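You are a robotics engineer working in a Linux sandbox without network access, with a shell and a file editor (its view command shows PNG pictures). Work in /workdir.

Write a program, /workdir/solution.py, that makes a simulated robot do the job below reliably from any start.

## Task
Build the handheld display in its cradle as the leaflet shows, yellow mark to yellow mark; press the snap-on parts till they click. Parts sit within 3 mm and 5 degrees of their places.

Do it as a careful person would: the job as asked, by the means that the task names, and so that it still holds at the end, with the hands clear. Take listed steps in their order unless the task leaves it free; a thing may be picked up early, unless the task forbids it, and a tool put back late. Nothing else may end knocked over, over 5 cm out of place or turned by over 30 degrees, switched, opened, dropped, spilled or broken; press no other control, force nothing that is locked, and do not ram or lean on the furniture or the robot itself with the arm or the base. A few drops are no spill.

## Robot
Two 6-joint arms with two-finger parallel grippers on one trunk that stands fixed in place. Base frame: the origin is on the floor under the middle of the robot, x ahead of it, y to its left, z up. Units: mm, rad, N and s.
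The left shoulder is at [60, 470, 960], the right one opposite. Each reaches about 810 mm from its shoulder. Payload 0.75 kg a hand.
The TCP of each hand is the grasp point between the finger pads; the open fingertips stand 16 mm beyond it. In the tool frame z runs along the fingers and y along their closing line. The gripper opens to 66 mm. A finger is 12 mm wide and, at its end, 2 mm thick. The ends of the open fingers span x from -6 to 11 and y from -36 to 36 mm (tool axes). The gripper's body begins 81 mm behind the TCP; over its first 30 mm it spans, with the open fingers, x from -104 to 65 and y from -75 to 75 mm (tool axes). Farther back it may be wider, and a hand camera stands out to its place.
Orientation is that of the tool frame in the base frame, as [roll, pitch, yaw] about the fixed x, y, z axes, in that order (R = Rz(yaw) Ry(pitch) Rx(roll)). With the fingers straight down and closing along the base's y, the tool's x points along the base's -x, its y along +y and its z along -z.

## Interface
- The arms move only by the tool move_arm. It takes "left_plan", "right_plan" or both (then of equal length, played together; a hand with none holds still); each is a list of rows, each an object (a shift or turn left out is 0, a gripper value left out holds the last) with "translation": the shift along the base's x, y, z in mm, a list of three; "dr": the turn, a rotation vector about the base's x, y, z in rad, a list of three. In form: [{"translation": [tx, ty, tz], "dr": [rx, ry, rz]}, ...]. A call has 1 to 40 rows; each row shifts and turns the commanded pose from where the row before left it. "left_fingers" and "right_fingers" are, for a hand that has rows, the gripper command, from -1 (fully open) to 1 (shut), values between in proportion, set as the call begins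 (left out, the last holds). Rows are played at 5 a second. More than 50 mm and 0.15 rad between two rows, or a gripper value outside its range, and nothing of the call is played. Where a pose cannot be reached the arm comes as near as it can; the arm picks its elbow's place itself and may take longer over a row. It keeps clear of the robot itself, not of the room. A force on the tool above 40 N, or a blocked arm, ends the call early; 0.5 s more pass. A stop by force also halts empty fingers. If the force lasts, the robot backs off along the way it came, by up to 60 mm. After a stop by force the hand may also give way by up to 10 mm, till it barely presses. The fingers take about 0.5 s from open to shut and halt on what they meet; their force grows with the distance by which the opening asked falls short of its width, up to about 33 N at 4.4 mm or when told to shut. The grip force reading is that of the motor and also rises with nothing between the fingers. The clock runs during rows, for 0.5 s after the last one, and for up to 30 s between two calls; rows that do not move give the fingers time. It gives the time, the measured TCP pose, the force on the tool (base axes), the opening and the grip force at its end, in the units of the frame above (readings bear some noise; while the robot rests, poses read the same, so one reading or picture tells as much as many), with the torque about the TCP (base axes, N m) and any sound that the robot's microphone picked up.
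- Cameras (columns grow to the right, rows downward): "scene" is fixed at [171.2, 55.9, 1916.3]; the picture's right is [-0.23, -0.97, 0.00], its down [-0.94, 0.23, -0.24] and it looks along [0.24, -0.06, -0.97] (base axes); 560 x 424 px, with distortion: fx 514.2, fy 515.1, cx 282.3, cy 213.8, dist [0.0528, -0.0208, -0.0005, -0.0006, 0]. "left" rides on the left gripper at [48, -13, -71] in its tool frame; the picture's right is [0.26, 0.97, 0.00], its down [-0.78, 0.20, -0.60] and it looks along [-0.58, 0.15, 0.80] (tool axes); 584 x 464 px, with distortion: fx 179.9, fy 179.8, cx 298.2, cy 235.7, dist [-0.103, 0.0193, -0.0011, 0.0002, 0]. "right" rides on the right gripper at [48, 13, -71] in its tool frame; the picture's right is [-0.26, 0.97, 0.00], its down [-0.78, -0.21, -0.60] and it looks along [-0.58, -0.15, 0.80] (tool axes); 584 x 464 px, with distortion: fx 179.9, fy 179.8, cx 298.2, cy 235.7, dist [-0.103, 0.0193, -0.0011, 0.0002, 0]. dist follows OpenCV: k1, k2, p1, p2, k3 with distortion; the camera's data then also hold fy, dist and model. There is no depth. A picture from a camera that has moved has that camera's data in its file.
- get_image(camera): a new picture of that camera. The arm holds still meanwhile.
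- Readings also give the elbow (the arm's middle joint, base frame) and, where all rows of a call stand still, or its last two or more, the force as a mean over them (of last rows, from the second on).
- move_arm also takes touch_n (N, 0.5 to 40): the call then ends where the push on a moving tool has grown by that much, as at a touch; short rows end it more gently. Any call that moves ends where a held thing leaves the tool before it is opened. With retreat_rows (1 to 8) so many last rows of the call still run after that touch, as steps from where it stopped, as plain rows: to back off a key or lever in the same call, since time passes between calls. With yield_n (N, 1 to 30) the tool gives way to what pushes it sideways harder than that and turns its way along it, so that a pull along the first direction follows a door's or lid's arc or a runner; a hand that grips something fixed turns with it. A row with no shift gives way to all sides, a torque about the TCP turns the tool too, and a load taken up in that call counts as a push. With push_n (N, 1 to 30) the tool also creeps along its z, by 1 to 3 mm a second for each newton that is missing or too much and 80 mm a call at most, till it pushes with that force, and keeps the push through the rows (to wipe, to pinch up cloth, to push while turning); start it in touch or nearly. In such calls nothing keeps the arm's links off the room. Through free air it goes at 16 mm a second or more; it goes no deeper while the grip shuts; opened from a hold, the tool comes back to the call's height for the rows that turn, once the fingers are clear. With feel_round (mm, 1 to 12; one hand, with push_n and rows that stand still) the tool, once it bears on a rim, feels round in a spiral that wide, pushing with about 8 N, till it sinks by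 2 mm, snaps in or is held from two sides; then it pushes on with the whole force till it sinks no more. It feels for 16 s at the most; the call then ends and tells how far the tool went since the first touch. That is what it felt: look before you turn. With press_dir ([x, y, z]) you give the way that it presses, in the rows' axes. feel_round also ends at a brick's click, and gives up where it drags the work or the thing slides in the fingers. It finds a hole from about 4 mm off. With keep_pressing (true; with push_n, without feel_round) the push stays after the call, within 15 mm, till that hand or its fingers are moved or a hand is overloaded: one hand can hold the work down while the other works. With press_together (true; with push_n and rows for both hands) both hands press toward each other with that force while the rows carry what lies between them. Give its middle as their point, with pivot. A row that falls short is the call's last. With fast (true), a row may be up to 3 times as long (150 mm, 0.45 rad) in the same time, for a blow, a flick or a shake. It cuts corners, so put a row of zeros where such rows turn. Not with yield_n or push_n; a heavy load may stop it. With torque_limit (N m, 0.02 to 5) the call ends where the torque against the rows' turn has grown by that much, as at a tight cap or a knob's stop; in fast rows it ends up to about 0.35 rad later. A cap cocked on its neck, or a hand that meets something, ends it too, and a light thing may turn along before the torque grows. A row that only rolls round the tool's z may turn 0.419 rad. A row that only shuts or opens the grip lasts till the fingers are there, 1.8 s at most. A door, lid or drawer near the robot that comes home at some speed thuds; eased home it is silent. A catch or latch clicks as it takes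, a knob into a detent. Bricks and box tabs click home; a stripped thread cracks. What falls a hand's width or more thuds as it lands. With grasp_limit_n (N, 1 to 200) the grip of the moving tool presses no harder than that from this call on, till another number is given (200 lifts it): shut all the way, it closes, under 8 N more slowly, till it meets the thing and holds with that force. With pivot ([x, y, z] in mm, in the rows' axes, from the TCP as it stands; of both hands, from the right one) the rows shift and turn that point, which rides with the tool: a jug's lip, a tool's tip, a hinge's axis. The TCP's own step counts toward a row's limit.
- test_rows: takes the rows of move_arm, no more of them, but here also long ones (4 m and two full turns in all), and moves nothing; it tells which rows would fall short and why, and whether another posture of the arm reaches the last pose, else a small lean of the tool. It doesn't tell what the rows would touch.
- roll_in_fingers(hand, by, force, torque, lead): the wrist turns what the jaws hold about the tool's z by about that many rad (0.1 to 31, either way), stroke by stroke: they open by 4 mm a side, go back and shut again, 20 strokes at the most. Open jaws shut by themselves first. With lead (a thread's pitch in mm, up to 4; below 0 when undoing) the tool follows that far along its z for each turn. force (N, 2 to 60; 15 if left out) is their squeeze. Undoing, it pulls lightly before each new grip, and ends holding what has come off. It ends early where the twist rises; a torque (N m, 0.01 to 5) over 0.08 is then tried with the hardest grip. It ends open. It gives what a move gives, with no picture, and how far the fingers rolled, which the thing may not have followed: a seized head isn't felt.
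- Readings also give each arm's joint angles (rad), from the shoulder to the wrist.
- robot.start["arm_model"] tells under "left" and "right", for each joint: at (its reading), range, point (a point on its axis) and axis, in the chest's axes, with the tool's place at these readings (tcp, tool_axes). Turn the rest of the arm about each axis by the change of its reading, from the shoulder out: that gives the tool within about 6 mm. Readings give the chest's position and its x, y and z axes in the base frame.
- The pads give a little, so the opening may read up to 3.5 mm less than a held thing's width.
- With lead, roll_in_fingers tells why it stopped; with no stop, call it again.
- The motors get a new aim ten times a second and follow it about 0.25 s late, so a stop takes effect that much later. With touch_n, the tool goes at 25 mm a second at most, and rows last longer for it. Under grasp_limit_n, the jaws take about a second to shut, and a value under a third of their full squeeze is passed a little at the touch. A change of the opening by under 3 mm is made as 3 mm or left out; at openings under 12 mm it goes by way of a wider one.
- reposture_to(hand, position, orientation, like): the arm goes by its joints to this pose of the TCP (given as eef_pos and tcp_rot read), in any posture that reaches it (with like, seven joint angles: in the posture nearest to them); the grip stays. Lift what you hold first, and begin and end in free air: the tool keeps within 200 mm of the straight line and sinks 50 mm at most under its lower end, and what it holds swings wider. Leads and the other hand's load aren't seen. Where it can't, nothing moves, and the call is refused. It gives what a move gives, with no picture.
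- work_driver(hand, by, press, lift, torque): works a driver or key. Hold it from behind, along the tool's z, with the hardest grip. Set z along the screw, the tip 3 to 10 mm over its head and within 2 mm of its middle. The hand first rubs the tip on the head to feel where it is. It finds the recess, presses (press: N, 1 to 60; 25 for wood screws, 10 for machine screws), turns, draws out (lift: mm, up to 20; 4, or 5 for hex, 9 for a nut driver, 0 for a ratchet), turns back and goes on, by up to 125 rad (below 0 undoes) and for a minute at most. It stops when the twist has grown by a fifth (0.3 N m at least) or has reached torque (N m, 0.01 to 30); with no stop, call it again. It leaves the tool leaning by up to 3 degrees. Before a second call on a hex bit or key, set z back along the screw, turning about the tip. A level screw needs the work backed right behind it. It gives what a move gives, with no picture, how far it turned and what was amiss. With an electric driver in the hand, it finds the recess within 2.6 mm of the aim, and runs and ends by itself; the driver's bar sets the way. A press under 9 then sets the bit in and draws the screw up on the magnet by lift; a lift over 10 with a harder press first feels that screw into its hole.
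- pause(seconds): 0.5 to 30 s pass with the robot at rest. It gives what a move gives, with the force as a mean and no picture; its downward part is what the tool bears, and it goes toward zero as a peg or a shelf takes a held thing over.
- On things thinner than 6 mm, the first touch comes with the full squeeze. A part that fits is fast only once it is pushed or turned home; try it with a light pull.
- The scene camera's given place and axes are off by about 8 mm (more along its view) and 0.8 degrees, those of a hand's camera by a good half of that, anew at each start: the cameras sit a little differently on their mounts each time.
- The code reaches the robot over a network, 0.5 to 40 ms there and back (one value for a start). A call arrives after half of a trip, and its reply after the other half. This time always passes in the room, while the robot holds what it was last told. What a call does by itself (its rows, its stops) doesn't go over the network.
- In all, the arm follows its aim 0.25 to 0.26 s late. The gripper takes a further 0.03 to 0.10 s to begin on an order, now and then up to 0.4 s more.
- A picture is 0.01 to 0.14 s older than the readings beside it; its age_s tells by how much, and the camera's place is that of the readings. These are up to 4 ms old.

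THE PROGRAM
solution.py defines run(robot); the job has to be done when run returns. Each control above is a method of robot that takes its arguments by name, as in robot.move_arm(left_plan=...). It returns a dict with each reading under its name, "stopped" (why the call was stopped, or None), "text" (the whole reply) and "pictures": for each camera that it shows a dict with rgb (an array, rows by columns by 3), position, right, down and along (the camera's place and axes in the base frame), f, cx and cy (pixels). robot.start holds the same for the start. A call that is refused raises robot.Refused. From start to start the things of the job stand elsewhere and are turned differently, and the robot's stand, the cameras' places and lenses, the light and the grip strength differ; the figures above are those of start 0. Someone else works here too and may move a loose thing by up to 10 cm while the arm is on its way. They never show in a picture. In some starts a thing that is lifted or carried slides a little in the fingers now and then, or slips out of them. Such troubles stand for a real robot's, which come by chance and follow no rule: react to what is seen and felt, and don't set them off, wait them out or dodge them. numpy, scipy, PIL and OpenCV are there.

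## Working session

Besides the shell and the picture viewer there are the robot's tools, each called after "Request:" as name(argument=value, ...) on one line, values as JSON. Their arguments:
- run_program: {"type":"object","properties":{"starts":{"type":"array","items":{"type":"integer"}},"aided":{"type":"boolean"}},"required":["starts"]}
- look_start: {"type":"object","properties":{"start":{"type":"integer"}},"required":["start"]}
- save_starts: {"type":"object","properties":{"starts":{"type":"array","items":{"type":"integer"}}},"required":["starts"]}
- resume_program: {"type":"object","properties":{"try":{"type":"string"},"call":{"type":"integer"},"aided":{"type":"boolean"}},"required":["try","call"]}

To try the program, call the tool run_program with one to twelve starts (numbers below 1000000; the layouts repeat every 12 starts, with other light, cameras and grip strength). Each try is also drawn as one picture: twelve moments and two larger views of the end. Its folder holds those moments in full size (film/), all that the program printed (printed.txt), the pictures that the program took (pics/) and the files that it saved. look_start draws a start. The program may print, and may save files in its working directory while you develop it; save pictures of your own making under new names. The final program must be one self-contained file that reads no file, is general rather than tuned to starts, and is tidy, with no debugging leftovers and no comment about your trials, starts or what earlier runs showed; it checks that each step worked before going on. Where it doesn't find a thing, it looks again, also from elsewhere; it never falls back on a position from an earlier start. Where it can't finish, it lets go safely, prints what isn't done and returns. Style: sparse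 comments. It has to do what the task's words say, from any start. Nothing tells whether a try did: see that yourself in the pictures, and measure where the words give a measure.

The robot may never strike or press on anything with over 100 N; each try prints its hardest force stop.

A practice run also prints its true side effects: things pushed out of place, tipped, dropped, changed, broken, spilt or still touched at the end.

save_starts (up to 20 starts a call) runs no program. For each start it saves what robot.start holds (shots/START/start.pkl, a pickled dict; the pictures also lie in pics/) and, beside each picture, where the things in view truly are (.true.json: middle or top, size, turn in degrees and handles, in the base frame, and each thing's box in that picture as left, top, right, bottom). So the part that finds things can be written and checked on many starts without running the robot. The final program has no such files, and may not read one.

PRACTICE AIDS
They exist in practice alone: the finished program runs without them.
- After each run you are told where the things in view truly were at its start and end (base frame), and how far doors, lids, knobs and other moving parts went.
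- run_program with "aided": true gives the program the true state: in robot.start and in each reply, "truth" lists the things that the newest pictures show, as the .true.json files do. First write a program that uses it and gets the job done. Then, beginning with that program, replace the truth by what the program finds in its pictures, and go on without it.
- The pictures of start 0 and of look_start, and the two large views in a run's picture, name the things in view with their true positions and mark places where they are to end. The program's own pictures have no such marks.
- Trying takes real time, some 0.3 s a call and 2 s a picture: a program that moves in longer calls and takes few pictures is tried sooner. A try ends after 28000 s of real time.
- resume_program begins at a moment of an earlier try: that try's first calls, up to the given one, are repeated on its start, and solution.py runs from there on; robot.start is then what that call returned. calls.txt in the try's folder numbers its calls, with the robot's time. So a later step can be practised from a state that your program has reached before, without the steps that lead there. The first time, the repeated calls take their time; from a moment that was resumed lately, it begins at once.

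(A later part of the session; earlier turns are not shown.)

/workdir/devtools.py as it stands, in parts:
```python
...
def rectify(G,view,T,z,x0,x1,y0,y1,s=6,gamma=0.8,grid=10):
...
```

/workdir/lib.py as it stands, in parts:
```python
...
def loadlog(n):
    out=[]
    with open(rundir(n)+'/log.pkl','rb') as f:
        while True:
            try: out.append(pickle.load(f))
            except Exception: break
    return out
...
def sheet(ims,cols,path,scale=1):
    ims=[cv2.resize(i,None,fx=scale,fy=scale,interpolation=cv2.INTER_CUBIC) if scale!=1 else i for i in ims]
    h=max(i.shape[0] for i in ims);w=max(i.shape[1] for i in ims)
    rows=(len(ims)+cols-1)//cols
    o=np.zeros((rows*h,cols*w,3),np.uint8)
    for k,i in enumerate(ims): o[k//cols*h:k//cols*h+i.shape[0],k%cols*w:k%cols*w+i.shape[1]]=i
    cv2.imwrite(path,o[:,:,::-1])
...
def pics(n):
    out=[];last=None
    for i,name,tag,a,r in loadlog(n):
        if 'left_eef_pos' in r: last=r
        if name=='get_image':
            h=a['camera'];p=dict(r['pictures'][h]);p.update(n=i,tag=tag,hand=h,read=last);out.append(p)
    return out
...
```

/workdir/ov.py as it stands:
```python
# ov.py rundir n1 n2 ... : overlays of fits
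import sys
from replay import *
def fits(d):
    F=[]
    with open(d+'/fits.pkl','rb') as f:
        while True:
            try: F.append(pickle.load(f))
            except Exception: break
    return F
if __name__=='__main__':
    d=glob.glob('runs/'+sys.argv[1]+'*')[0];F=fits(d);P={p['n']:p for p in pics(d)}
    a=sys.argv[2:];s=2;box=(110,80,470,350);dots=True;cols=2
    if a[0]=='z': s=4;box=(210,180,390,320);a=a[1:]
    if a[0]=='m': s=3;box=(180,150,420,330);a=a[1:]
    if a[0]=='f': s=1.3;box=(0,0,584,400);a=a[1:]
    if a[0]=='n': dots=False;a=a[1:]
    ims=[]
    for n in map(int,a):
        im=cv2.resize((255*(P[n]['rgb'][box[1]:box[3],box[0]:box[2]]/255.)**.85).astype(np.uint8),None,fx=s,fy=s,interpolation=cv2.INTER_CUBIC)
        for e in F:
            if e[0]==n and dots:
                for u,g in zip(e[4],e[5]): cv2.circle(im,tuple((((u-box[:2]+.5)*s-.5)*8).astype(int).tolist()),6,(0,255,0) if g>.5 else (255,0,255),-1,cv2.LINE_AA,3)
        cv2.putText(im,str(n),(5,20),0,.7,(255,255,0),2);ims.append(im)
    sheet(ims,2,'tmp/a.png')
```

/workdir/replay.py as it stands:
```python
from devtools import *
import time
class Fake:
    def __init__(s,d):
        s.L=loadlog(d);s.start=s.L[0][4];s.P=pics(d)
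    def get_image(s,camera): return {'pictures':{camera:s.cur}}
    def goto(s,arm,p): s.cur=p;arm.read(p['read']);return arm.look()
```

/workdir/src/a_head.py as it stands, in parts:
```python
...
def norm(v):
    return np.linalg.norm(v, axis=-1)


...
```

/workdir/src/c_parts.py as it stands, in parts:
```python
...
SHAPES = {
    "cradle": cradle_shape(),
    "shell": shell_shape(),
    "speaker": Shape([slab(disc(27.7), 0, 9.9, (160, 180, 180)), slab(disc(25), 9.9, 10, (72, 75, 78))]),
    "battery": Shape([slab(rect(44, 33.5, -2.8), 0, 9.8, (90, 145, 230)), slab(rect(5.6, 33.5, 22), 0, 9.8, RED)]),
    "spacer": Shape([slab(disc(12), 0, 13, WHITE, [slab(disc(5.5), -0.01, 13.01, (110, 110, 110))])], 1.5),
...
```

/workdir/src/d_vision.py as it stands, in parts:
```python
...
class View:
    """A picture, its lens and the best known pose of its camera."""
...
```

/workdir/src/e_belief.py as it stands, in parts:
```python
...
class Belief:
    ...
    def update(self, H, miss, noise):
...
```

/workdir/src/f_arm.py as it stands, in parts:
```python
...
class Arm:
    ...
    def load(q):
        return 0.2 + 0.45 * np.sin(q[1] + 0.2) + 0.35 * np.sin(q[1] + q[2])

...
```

Request:
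run_program(starts=[108,109], aided=true)

```text
start 108: the program crashed; ended at 272 s after 128 calls; force stops 0; side effects: none; picture: runs/020_start108/film.png
truly, at the start (base frame, mm): back shell middle [356.0, -126.0, 752.0], turned -111.0 degrees; round speaker middle [441.0, -402.0, 745.0], turned -122.0 degrees; white spacer middle [631.0, -244.0, 752.0], turned -87.0 degrees; white spacer middle [634.0, -296.0, 752.0], turned -87.0 degrees; white spacer middle [636.0, -348.0, 752.0], turned -87.0 degrees; white spacer middle [639.0, -400.0, 752.0], turned -87.0 degrees; circuit board middle [342.0, 342.0, 771.0], turned -100.0 degrees; light guide middle [434.0, 365.0, 758.0], turned -105.0 degrees; diffuser middle [414.0, 275.0, 757.0], turned -102.0 degrees; black screen middle [395.0, 185.0, 758.0], turned -99.0 degrees; battery middle [372.0, -347.0, 745.0], turned -84.0 degrees; backlight frame middle [311.0, 200.0, 763.0], turned -102.0 degrees; steel bezel middle [497.0, 257.0, 756.0], turned -102.0 degrees; front cover middle [475.0, -222.0, 751.0], turned -102.0 degrees; red key cap middle [681.0, -241.0, 752.0], turned -87.0 degrees; yellow key cap middle [684.0, -293.0, 752.0], turned -87.0 degrees
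truly, at the end (base frame, mm): back shell middle [500.0, -9.0, 762.0], turned -90.0 degrees; round speaker middle [500.0, -40.0, 759.0], turned -92.0 degrees; white spacer middle [631.0, -244.0, 752.0], turned -87.0 degrees; white spacer middle [634.0, -296.0, 752.0], turned -87.0 degrees; white spacer middle [636.0, -348.0, 752.0], turned -87.0 degrees; white spacer middle [639.0, -400.0, 752.0], turned -87.0 degrees; circuit board middle [342.0, 342.0, 771.0], turned -100.0 degrees; light guide middle [434.0, 365.0, 758.0], turned -105.0 degrees; diffuser middle [414.0, 275.0, 757.0], turned -102.0 degrees; black screen middle [395.0, 185.0, 758.0], turned -99.0 degrees; battery middle [373.0, -348.0, 745.0], turned -85.0 degrees; backlight frame middle [311.0, 200.0, 763.0], turned -102.0 degrees; steel bezel middle [497.0, 257.0, 756.0], turned -102.0 degrees; front cover middle [475.0, -222.0, 751.0], turned -102.0 degrees; black wheel cap middle [689.0, -397.0, 754.0], turned -87.0 degrees; peg holder middle [660.0, -320.0, 745.0], turned -87.0 degrees
truly, parts that move: tare key slides from 0 (shut) to 2 (open) mm: -0 at the start, -0 to -0 on the way, -0 at the end
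right stopped: stopped in row 11 (right hand): the held thing left the tool; the commanded pose is now the measured one
Traceback (most recent call last):
  File "solution.py", line 1279, in run
    main(job,first)
    ~~~~^^^^^^^^^^^
  File "solution.py", line 1282, in main
    save(job,k);job.fit(STEPS[k])
                ~~~~~~~^^^^^^^^^^
  File "solution.py", line 1205, in fit
    self.take(arm, step, thing, taking, lean)
    ~~~~~~~~~^^^^^^^^^^^^^^^^^^^^^^^^^^^^^^^^
  File "solution.py", line 1169, in take
    raise Trouble("the %s is not seen in the hand" % thing.kind)
<run_path>.Trouble: the battery is not seen in the hand

start 109: the program crashed; ended at 311 s after 160 calls; force stops 0; side effects: unit spacer is still touched; picture: runs/020_start109/film.png
truly, at the start (base frame, mm): back shell middle [367.0, -188.0, 752.0], turned -75.0 degrees; round speaker middle [514.0, -385.0, 745.0], turned -105.0 degrees; white spacer middle [628.0, -217.0, 752.0], turned -86.0 degrees; white spacer middle [631.0, -269.0, 752.0], turned -86.0 degrees; white spacer middle [634.0, -320.0, 752.0], turned -86.0 degrees; white spacer middle [637.0, -372.0, 752.0], turned -86.0 degrees; circuit board middle [401.0, 339.0, 771.0], turned -74.0 degrees; light guide middle [474.0, 400.0, 758.0], turned -79.0 degrees; diffuser middle [496.0, 311.0, 757.0], turned -76.0 degrees; black screen middle [518.0, 221.0, 758.0], turned -73.0 degrees; battery middle [462.0, -358.0, 745.0], turned -94.0 degrees; backlight frame middle [436.0, 198.0, 763.0], turned -76.0 degrees; steel bezel middle [578.0, 331.0, 756.0], turned -76.0 degrees; front cover middle [525.0, -208.0, 751.0], turned -97.0 degrees; red key cap middle [677.0, -213.0, 752.0], turned -86.0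 degrees; yellow key cap middle [681.0, -265.0, 752.0], turned -86.0 degrees
truly, at the end (base frame, mm): back shell middle [500.0, -10.0, 762.0], turned -90.0 degrees; round speaker middle [499.0, -40.0, 759.0], turned -75.0 degrees; white spacer middle [627.0, -217.0, 752.0], turned -87.0 degrees; white spacer middle [630.0, -269.0, 752.0], turned -87.0 degrees; white spacer middle [634.0, -320.0, 820.0], turned -86.0 degrees; circuit board middle [401.0, 339.0, 771.0], turned -74.0 degrees; light guide middle [474.0, 400.0, 758.0], turned -79.0 degrees; diffuser middle [496.0, 311.0, 757.0], turned -76.0 degrees; black screen middle [518.0, 221.0, 758.0], turned -73.0 degrees; battery middle [499.0, 10.0, 760.0], turned -90.0 degrees; backlight frame middle [436.0, 198.0, 763.0], turned -76.0 degrees; steel bezel middle [578.0, 331.0, 756.0], turned -76.0 degrees; front cover middle [525.0, -208.0, 751.0], turned -97.0 degrees; red key cap middle [677.0, -214.0, 752.0], turned -87.0 degrees; yellow key cap middle [680.0, -266.0, 752.0], turned -87.0 degrees; green key cap middle [683.0, -318.0, 752.0], turned -87.0 degrees
Traceback (most recent call last):
  File "solution.py", line 1279, in run
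    main(job,first)
    ~~~~^^^^^^^^^^^
  File "solution.py", line 1282, in main
    save(job,k);job.fit(STEPS[k])
                ~~~~~~~^^^^^^^^^^
  File "solution.py", line 1205, in fit
    self.take(arm, step, thing, taking, lean)
    ~~~~~~~~~^^^^^^^^^^^^^^^^^^^^^^^^^^^^^^^^
  File "solution.py", line 1169, in take
    raise Trouble("the %s is not seen in the hand" % thing.kind)
<run_path>.Trouble: the spacer is not seen in the hand
```

```bash
cd /workdir; sed -n '/^[0-9]* speaker right/,$p' runs/020_start108/say.txt | cut -c1-120; echo; sed -n '/^[0-9]* battery right/,$p' runs/020_start109/say.txt | cut -c1-120;  python3 ov.py 020_start109 m 152 159 
```

```text
82 speaker right [ 15.  45. 165.]
87      see speaker OK 0.90 n96 s2 [ 1.4  0.  -2.4  4.   3.6  1.2]
89      see speaker OK 0.88 n107 s1 [-0.1  0.1 -0.1  1.1 -0.8 -0. ]
90    nudge [ 0.3 -0.3 13.3] F [-6.  -1.8  3.4] lag [-3.9 -2.5 16.2 -2.7  1.9 -2.5]
91    nudge [ 0.7  0.2 10.2] F [-6.2 -1.   2.9] lag [-3.4 -2.3 15.4 -4.7  2.8  3.1]
92    nudge [0.8 0.5 7. ] F [-5.4  0.1  4.3] lag [ 2.8 -2.4 15.4 -4.6  2.9  3.4]
93    nudge [1.1 0.3 3.7] F [-5.   0.3  4. ] lag [ 3.4 -2.5 14.8 -6.9  3.1  6.5]
94    nudge [1.8 0.1 0.1] F [-3.8 -0.1  4.2] lag [ 2.9 -2.6 14.8 -4.   0.8  1.1]
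95   gripped 26.7 11.4 [-2.6 -0.1  5.1]
97      see speaker OK 0.80 n85 s1 [-0.5  0.1  0.2  2.7 -4.3  0. ]
100      see speaker OK 0.74 n89 s6 [ 0.5  0.2  1.5 -6.  23.4  0. ]
100      see cradle OK 0.67 n432 s0 [-0.   0.  -0.   0.3 -0.8 -0.4]
100      see shell OK 0.44 n619 s2 [-0.4  0.1  0.5 -0.6  1.6  1.6]
102      see speaker OK 0.82 n87 s3 [0.4 0.2 1.1 1.7 7.7 0. ]
102      see cradle OK 0.67 n371 s0 [ 0.   0.1 -0.3  0.6 -0.5  0.5]
102      see shell OK 0.47 n619 s2 [-0.1 -0.1  0.6 -0.9  0.2  0.3]
102   hover [-0.4 -0.6 13.3 -0.8  0.7 -3.4]
103    nudge [-1.  -1.7  8.4] F [-5.2 -4.7  2.5] lag [ 2.7  0.3 16.3 -6.4  1.1  7.9]
104    nudge [1.2 0.5 6.9] F [-10.7  -9.4   1.1] lag [ 2.7 -2.3 28.8 -4.6 -9.4  5. ]
105    nudge [0.5 0.9 5. ] F [-8.9 -7.1  1.4] lag [ 2.1 -1.3 25.5  0.2 -3.5  2. ]
106    nudge [0.7 0.5 3.5] F [-9.6 -8.4  4.5] lag [ 2.5 -1.8 22.7  1.1  1.7  0.6]
107    nudge [1.  0.7 3.1] F [-10.9  -8.8   4.4] lag [ 2.4 -4.1 22.9  1.2  2.1  1. ]
108    nudge [1.3 0.7 1.6] F [-12.4 -11.4   5.2] lag [ 1.8 -2.8 21.6  2.1  2.1  1.1]
109    nudge [1.3 0.8 1.4] F [4.5 4.5 7.8] lag [ 2.1 12.2  2.   2.1  6.5  1.5]
110      see speaker OK 0.86 n80 s0 [ 0.   0.   0.4 -2.5  2.5 -0. ]
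110      see cradle OK 0.66 n350 s2 [ 0.3  0.2 -0.5  0.9 -3.1  0.3]
110      see shell OK 0.50 n603 s7 [-0.7  0.5  0.1 -0.5 -1.2 -1.8]
110   down [ 1.1  0.   1.6  4.4 10.9  0.5]
113      see cradle OK 0.68 n410 s1 [ 0.2 -0.1 -0.4 -0.9 -1.3 -0.2]
113      see shell OK 0.51 n560 s4 [-0.6  0.   0.2 -0.9  1.2 -0.4]
113      see speaker OK 0.92 n98 s2 [-0.7  0.  -0.3  1.  -1.4 -0.3]
113   left [-0.5  0.   0.   0.2 -0.5 -0. ]
113 CHECKPOINT 2
113 battery right [ 27. 180. 180.]
118      see battery OK 0.86 n90 s1 [ 0.2  0.7  0.7 -0.3 -0.7  2.7]
120      see battery OK 0.85 n90 s0 [ 0.2  0.1  0.1  0.6 -0.7 -0.8]
121    nudge [ 0.7 -0.1 13.5] F [-1.2 -0.9  3.2] lag [ -4.1  -4.1   6.4 -11.2   6.1   9.1]
122    nudge [ 0.4  0.1 10.3] F [-1.9 -1.4  4. ] lag [-4.  -3.5  8.6 -8.9  4.9  8. ]
123    nudge [-0.2  0.   6.8] F [-3.6 -1.9  4.2] lag [ -3.5  -3.    8.5 -10.8   5.4   7.7]
124    nudge [-0.1 -0.1  3.7] F [-1.5 -0.3  3.7] lag [ -4.5  -3.8   7.6 -11.3   6.5   8.7]
125    nudge [ 0.  -0.1  0.1] F [-1.9 -1.7  3.2] lag [ -4.6  -3.5   5.7 -12.6   6.8  10.1]
126   gripped 33.2 14.8 [-1.8 -2.   6.7]
128      see battery NO 0.23 n33 s0 [-0.  -1.   0.1 12.7  0.3  6.2]

113 battery right [ 27. 180. 180.]
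118      see battery OK 0.84 n90 s1 [ 0.3  0.7  1.1  0.7 -0.7 -0.3]
120      see battery OK 0.81 n90 s1 [-0.1  0.4  0.4  0.5 -1.1 -0.2]
121    nudge [ 0.   0.4 13.9] F [-0.5 -0.4  3.2] lag [-1.4  0.9  7.1 -5.6  0.8  1.8]
122    nudge [-0.7  0.1 10.2] F [-1.1 -0.4  3.8] lag [ 3.5  1.6  4.5 -6.9  2.5  3.3]
123    nudge [ 0.1 -0.4  6.7] F [0.3 0.5 2.8] lag [ 1.3  1.8  1.9 -5.9  2.   4.4]
124    nudge [-0.5  0.2  3.3] F [-1.  -1.3  2.8] lag [-2.6  1.6  4.2 -6.8  3.4  4.9]
125    nudge [-0.6  0.6  0.6] F [-0.7 -0.9  4.1] lag [-1.4 -0.2  2.4 -9.2  5.2  7.7]
126    nudge [-0.1  0.6  0.5] F [2.1 0.5 3.7] lag [ 4.6 -0.4 -1.9 -7.5  4.1  7.9]
127   gripped 33.2 14.3 [-0.5  0.4  5.2]
129      see battery OK 0.71 n74 s1 [ -0.2   0.1  -0.1  13.2 -19.    3. ]
132      see battery OK 0.68 n74 s1 [-0.1 -0.   0.3 -9.5  8.3 -3.7]
132      see cradle OK 0.64 n450 s1 [ 0.3 -0.5  0.  -0.4  0.3 -0. ]
132      see shell OK 0.45 n499 s6 [ 0.7 -0.4  0.4  0.4 -1.9 -1.3]
134      see battery OK 0.72 n74 s1 [-0.  -0.1  0.  -8.1  1.5 -3.3]
134      see cradle OK 0.62 n436 s2 [-0.3  0.4  0.1  1.2  2.4 -1.1]
134      see shell OK 0.47 n561 s4 [ 0.3 -0.1  0.8  0.1 -1.9  0.4]
134   hover [ 0.4  1.1 11.5 -3.9  0.2 -0.7]
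135    nudge [0.6 0.2 9.2] F [4.  3.2 2.7] lag [ -4.8  13.5 -10.4  -6.1   9.9   3.6]
136    nudge [ 0.3 -0.2  6. ] F [2.8 2.3 1.8] lag [ -5.4  15.7 -11.5  -5.5  10.5   3.4]
137    nudge [-0.5 -0.7  3.7] F [4.9 3.3 1.9] lag [-5.1 10.8 -1.7 -5.9  6.7  3.2]
138    nudge [-0.4  0.1  3.2] F [-13.7 -12.7   2.3] lag [-5.1  5.6 18.  -0.4 -3.1 -3.7]
139    nudge [-0.2  0.3  2.3] F [-13.5 -11.9   2.8] lag [-4.9  9.5  9.7 -2.3  2.7 -1.1]
140    nudge [0.7 1.  2.1] F [7.3 4.4 3.8] lag [-5.4 13.4 -7.1 -3.1  8.5  1.8]
141    nudge [0.8 1.2 1.6] F [12.4  7.9  6.6] lag [-5.2 13.  -8.2 -1.1  7.2  1.8]
142      see battery OK 0.74 n74 s0 [ 0.  -0.  -0.2  1.1  5.4  0.4]
142      see cradle OK 0.59 n334 s2 [-0.1  0.4 -0.   1.6 -0.  -0.8]
142      see shell OK 0.47 n550 s12 [-1.   0.3  0.8 -0.1  0.3 -2.5]
142   down [-0.7  0.4  1.3 -3.   7.7 -2.7]
145      see cradle OK 0.66 n439 s2 [-0.  -0.4 -0.5 -0.1  1.3  0.5]
145      see shell OK 0.45 n589 s3 [-0.2 -0.4  0.1  0.1 -0.3  1.2]
145      see battery OK 0.75 n90 s5 [ 0.1 -0.3  1.2 -0.6  0.9  1.8]
145   left [ 0.1 -0.3  0.2 -0.1  0.1  1.4]
145 CHECKPOINT 3
145 spacer right [ 27.  45. 150.]
150      see spacer OK 0.84 n33 s3 [ 1.7  0.7  0.8 -0.3 -1.1  0.2]
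152      see spacer OK 0.87 n37 s4 [ 0.5  0.2  1.4 -1.5 -3.8 -0.2]
153    nudge [ 1.7  0.5 11.9] F [-11.2  -1.8   2.7] lag [-2.2  7.6  8.1 -8.3  7.3  8.9]
154    nudge [-0.5  0.2  8.7] F [6.4 0.6 0.7] lag [-2.1 17.1 -3.6 -9.2  9.7 10.2]
155    nudge [-0.4  0.5  7.1] F [-5.8 -1.5  2. ] lag [-2.   4.9  5.7 -9.  11.2 12.6]
156    nudge [-0.4  0.2  3.4] F [-5.4 -1.4  3.6] lag [ -2.6   6.5   3.6 -10.2  12.2  13.9]
157    nudge [-0.2  0.5 -0.4] F [-3.4 -1.3  3.1] lag [-2.   6.6  4.2 -8.1  8.9  8.9]
158   gripped 11.2 14.0 [-4.2 -0.3  3.5]
160      see spacer NO 0.21 n31 s0 [-0.1  0.2  0.3 -2.9  3.1  0. ]Traceback (most recent call last):
  File "/workdir/ov.py", line 20, in <module>
    im=cv2.resize((255*(P[n]['rgb'][box[1]:box[3],box[0]:box[2]]/255.)**.85).astype(np.uint8),None,fx=s,fy=s,interpolation=cv2.INTER_CUBIC)
                        ~^^^
KeyError: 159
```

```bash
cd /workdir && python3 ov.py 020_start109 z 152 160 129 142; cp tmp/a.png tmp/b.png; python3 ov.py 020_start108 z 120 128 102 110; python3 - <<'E'
from lib import *
L=loadlog('runs/020_start108')
for e in L[125:129]: print(e[0],e[1],e[4].get('right_eef_pos'),e[4].get('right_gripper_width'),e[4].get('right_grip_force'),[t for t in e[4]['truth'] if t['name']=='battery'])
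L=loadlog('runs/020_start109')
for e in L[157:161]: print(e[0],e[1],e[4].get('right_eef_pos'),e[4].get('right_gripper_width'),[(t['centre'],t['tilt']) for t in e[4]['truth'] if t['name']=='white spacer'])
E
```

```text
125 move_arm [369.0, -353.0, 755.3] 47.7 0.0 [{'name': 'battery', 'centre': [372.0, -347.0, 745.0], 'size': [50.0, 34.0, 10.0], 'yaw': -84.0, 'tilt': 0, 'foot_top_z': [740.0, 750.0]}]
126 move_arm [369.0, -352.4, 754.4] 33.2 14.8 [{'name': 'battery', 'centre': [372.0, -347.0, 745.0], 'size': [50.0, 34.0, 10.0], 'yaw': -84.0, 'tilt': 0, 'foot_top_z': [740.0, 750.0]}]
127 move_arm [371.5, -355.5, 833.2] 0.0 25.5 [{'name': 'battery', 'centre': [373.0, -348.0, 745.0], 'size': [50.0, 34.0, 10.0], 'yaw': -85.0, 'tilt': 0, 'foot_top_z': [740.0, 750.0]}]
128 get_image None None None [{'name': 'battery', 'centre': [373.0, -348.0, 745.0], 'size': [50.0, 34.0, 10.0], 'yaw': -85.0, 'tilt': 0, 'foot_top_z': [740.0, 750.0]}]
157 move_arm [627.8, -322.0, 765.6] 25.1 [([628.0, -217.0, 752.0], 0), ([631.0, -269.0, 752.0], 0), ([634.0, -320.0, 752.0], 0), ([637.0, -372.0, 752.0], 0)]
158 move_arm [629.2, -321.5, 765.2] 11.2 [([628.0, -217.0, 752.0], 0), ([631.0, -269.0, 752.0], 0), ([634.0, -321.0, 752.0], 1), ([637.0, -372.0, 752.0], 0)]
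159 move_arm [629.0, -322.1, 832.4] 11.2 [([627.0, -217.0, 752.0], 0), ([630.0, -269.0, 752.0], 0), ([634.0, -320.0, 820.0], 1), ([636.0, -373.0, 752.0], 0)]
160 get_image None None [([627.0, -217.0, 752.0], 0), ([630.0, -269.0, 752.0], 0), ([634.0, -320.0, 820.0], 1), ([636.0, -373.0, 752.0], 0)]
```

View /workdir/tmp/b.png

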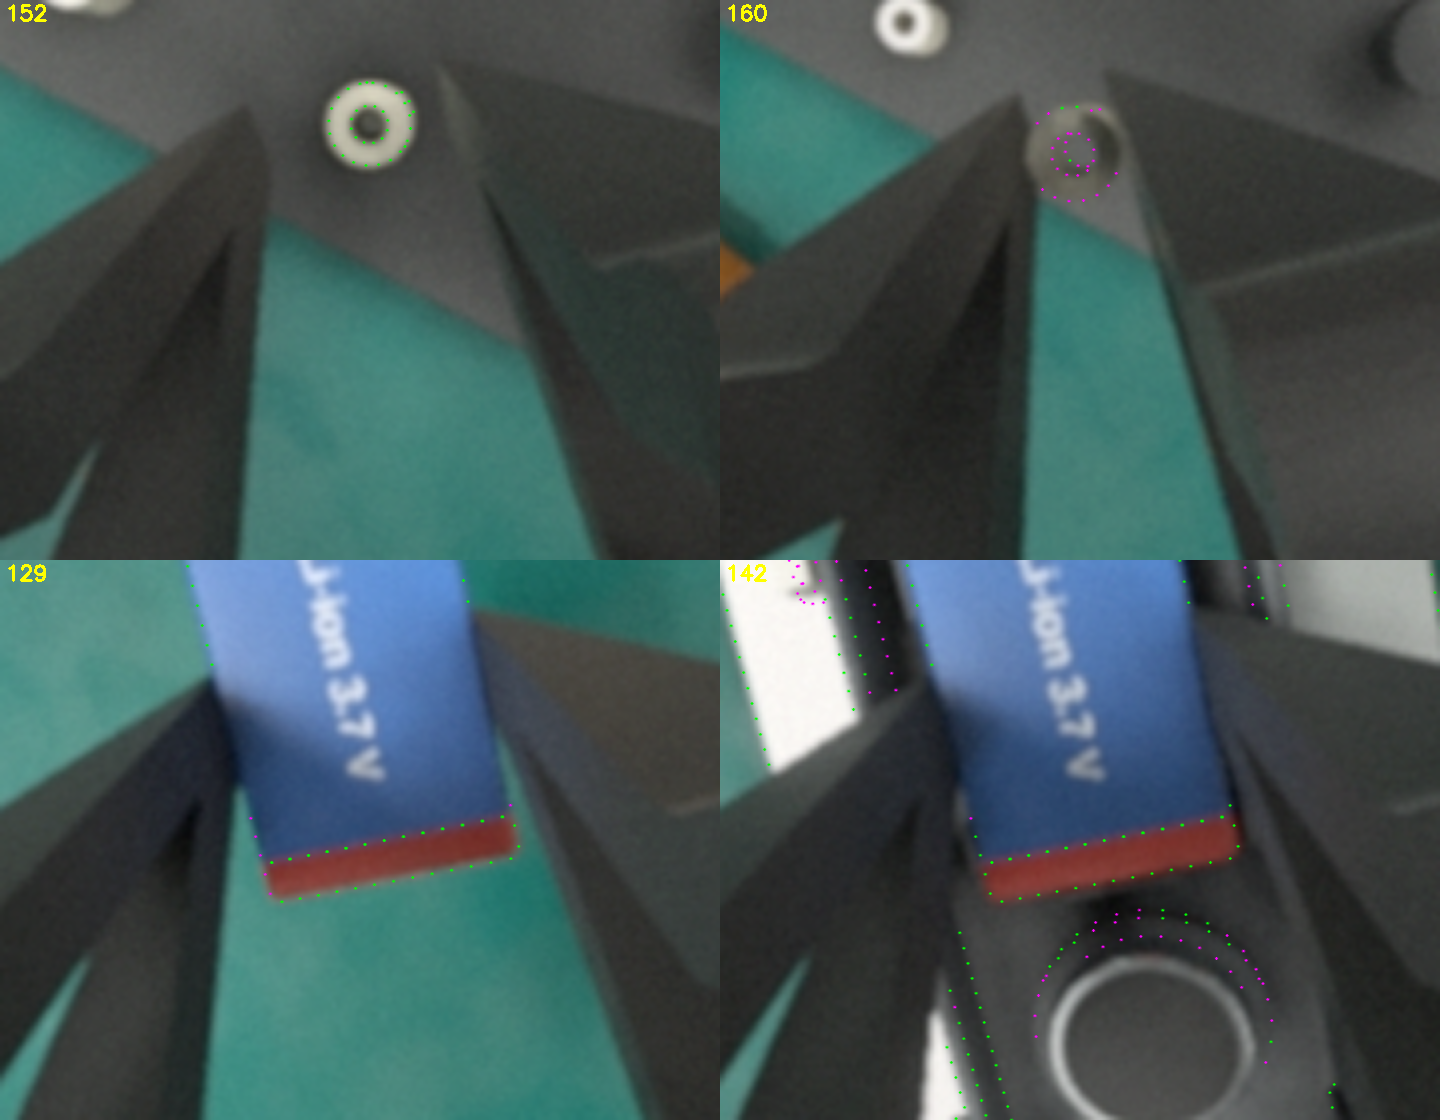

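View /workdir/tmp/a.png

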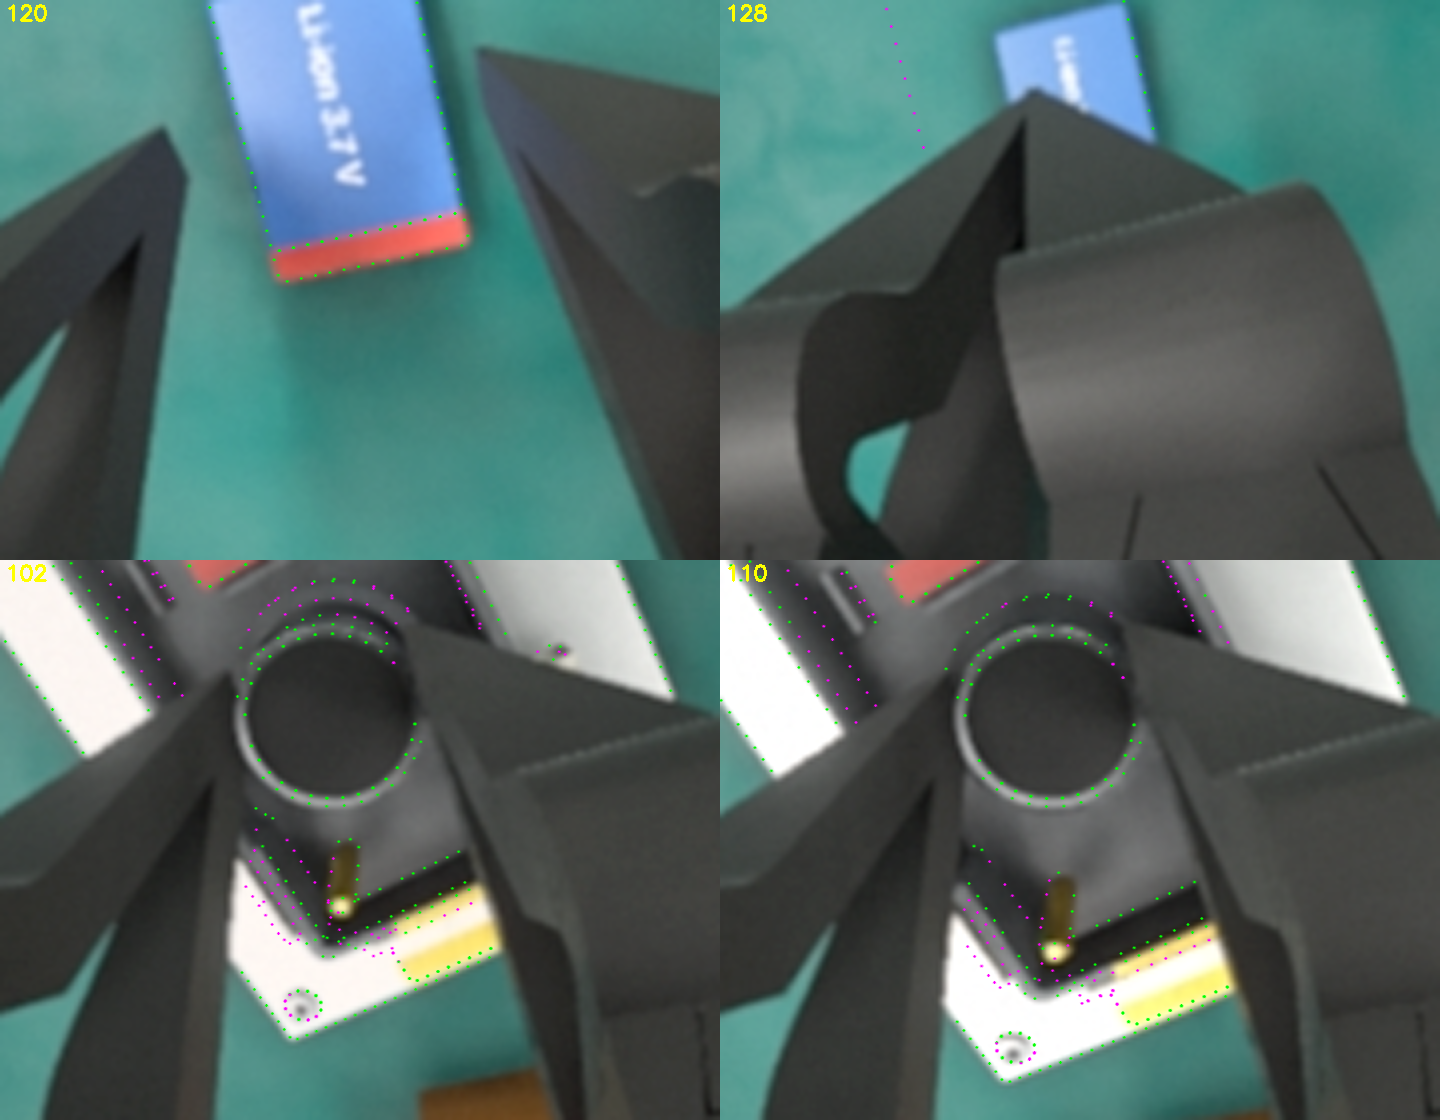

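```bash
cd /workdir && cat > t17.py <<'E'
from ov import *
G=load(*'abcdefgh');globals().update(G)
np.set_printoptions(precision=2,suppress=True,linewidth=220)
ims=[]
for d,n in (('runs/020_start108',89),('runs/020_start108',110),('runs/020_start108',113),('runs/020_start109',152)):
    F=[e for e in fits(d) if e[0]==n and e[2] in('speaker','spacer')][0];p={p['n']:p for p in pics(d)}[n]
    v=View(p);v.T=F[6];T=F[7];sh=SHAPES[F[2]]
    im=rectify(G,v,T,sh.high[2],-20,20,-20,20,s=14,grid=5)
    for r in ((12.5,13.85) if F[2]=='speaker' else (2.75,6)):
        for a in np.arange(0,6.28,.2): cv2.circle(im,(int((20+r*np.cos(a))*14),int((20+r*np.sin(a))*14)),1,(0,255,0),-1)
    ims.append(im);print(T[:3,3],norm(T[:3,3]-v.T[:3,3]))
sheet(ims,2,'tmp/a.png')
E
python3 t17.py
```

```text
[ 437.86 -404.24  739.77] 132.3379461119362
[501.05 -41.85 755.25] 115.7493539116276
[499.31 -42.67 753.26] 142.28856020910817
[ 636.69 -315.1   747.48] 117.85395637545074
```

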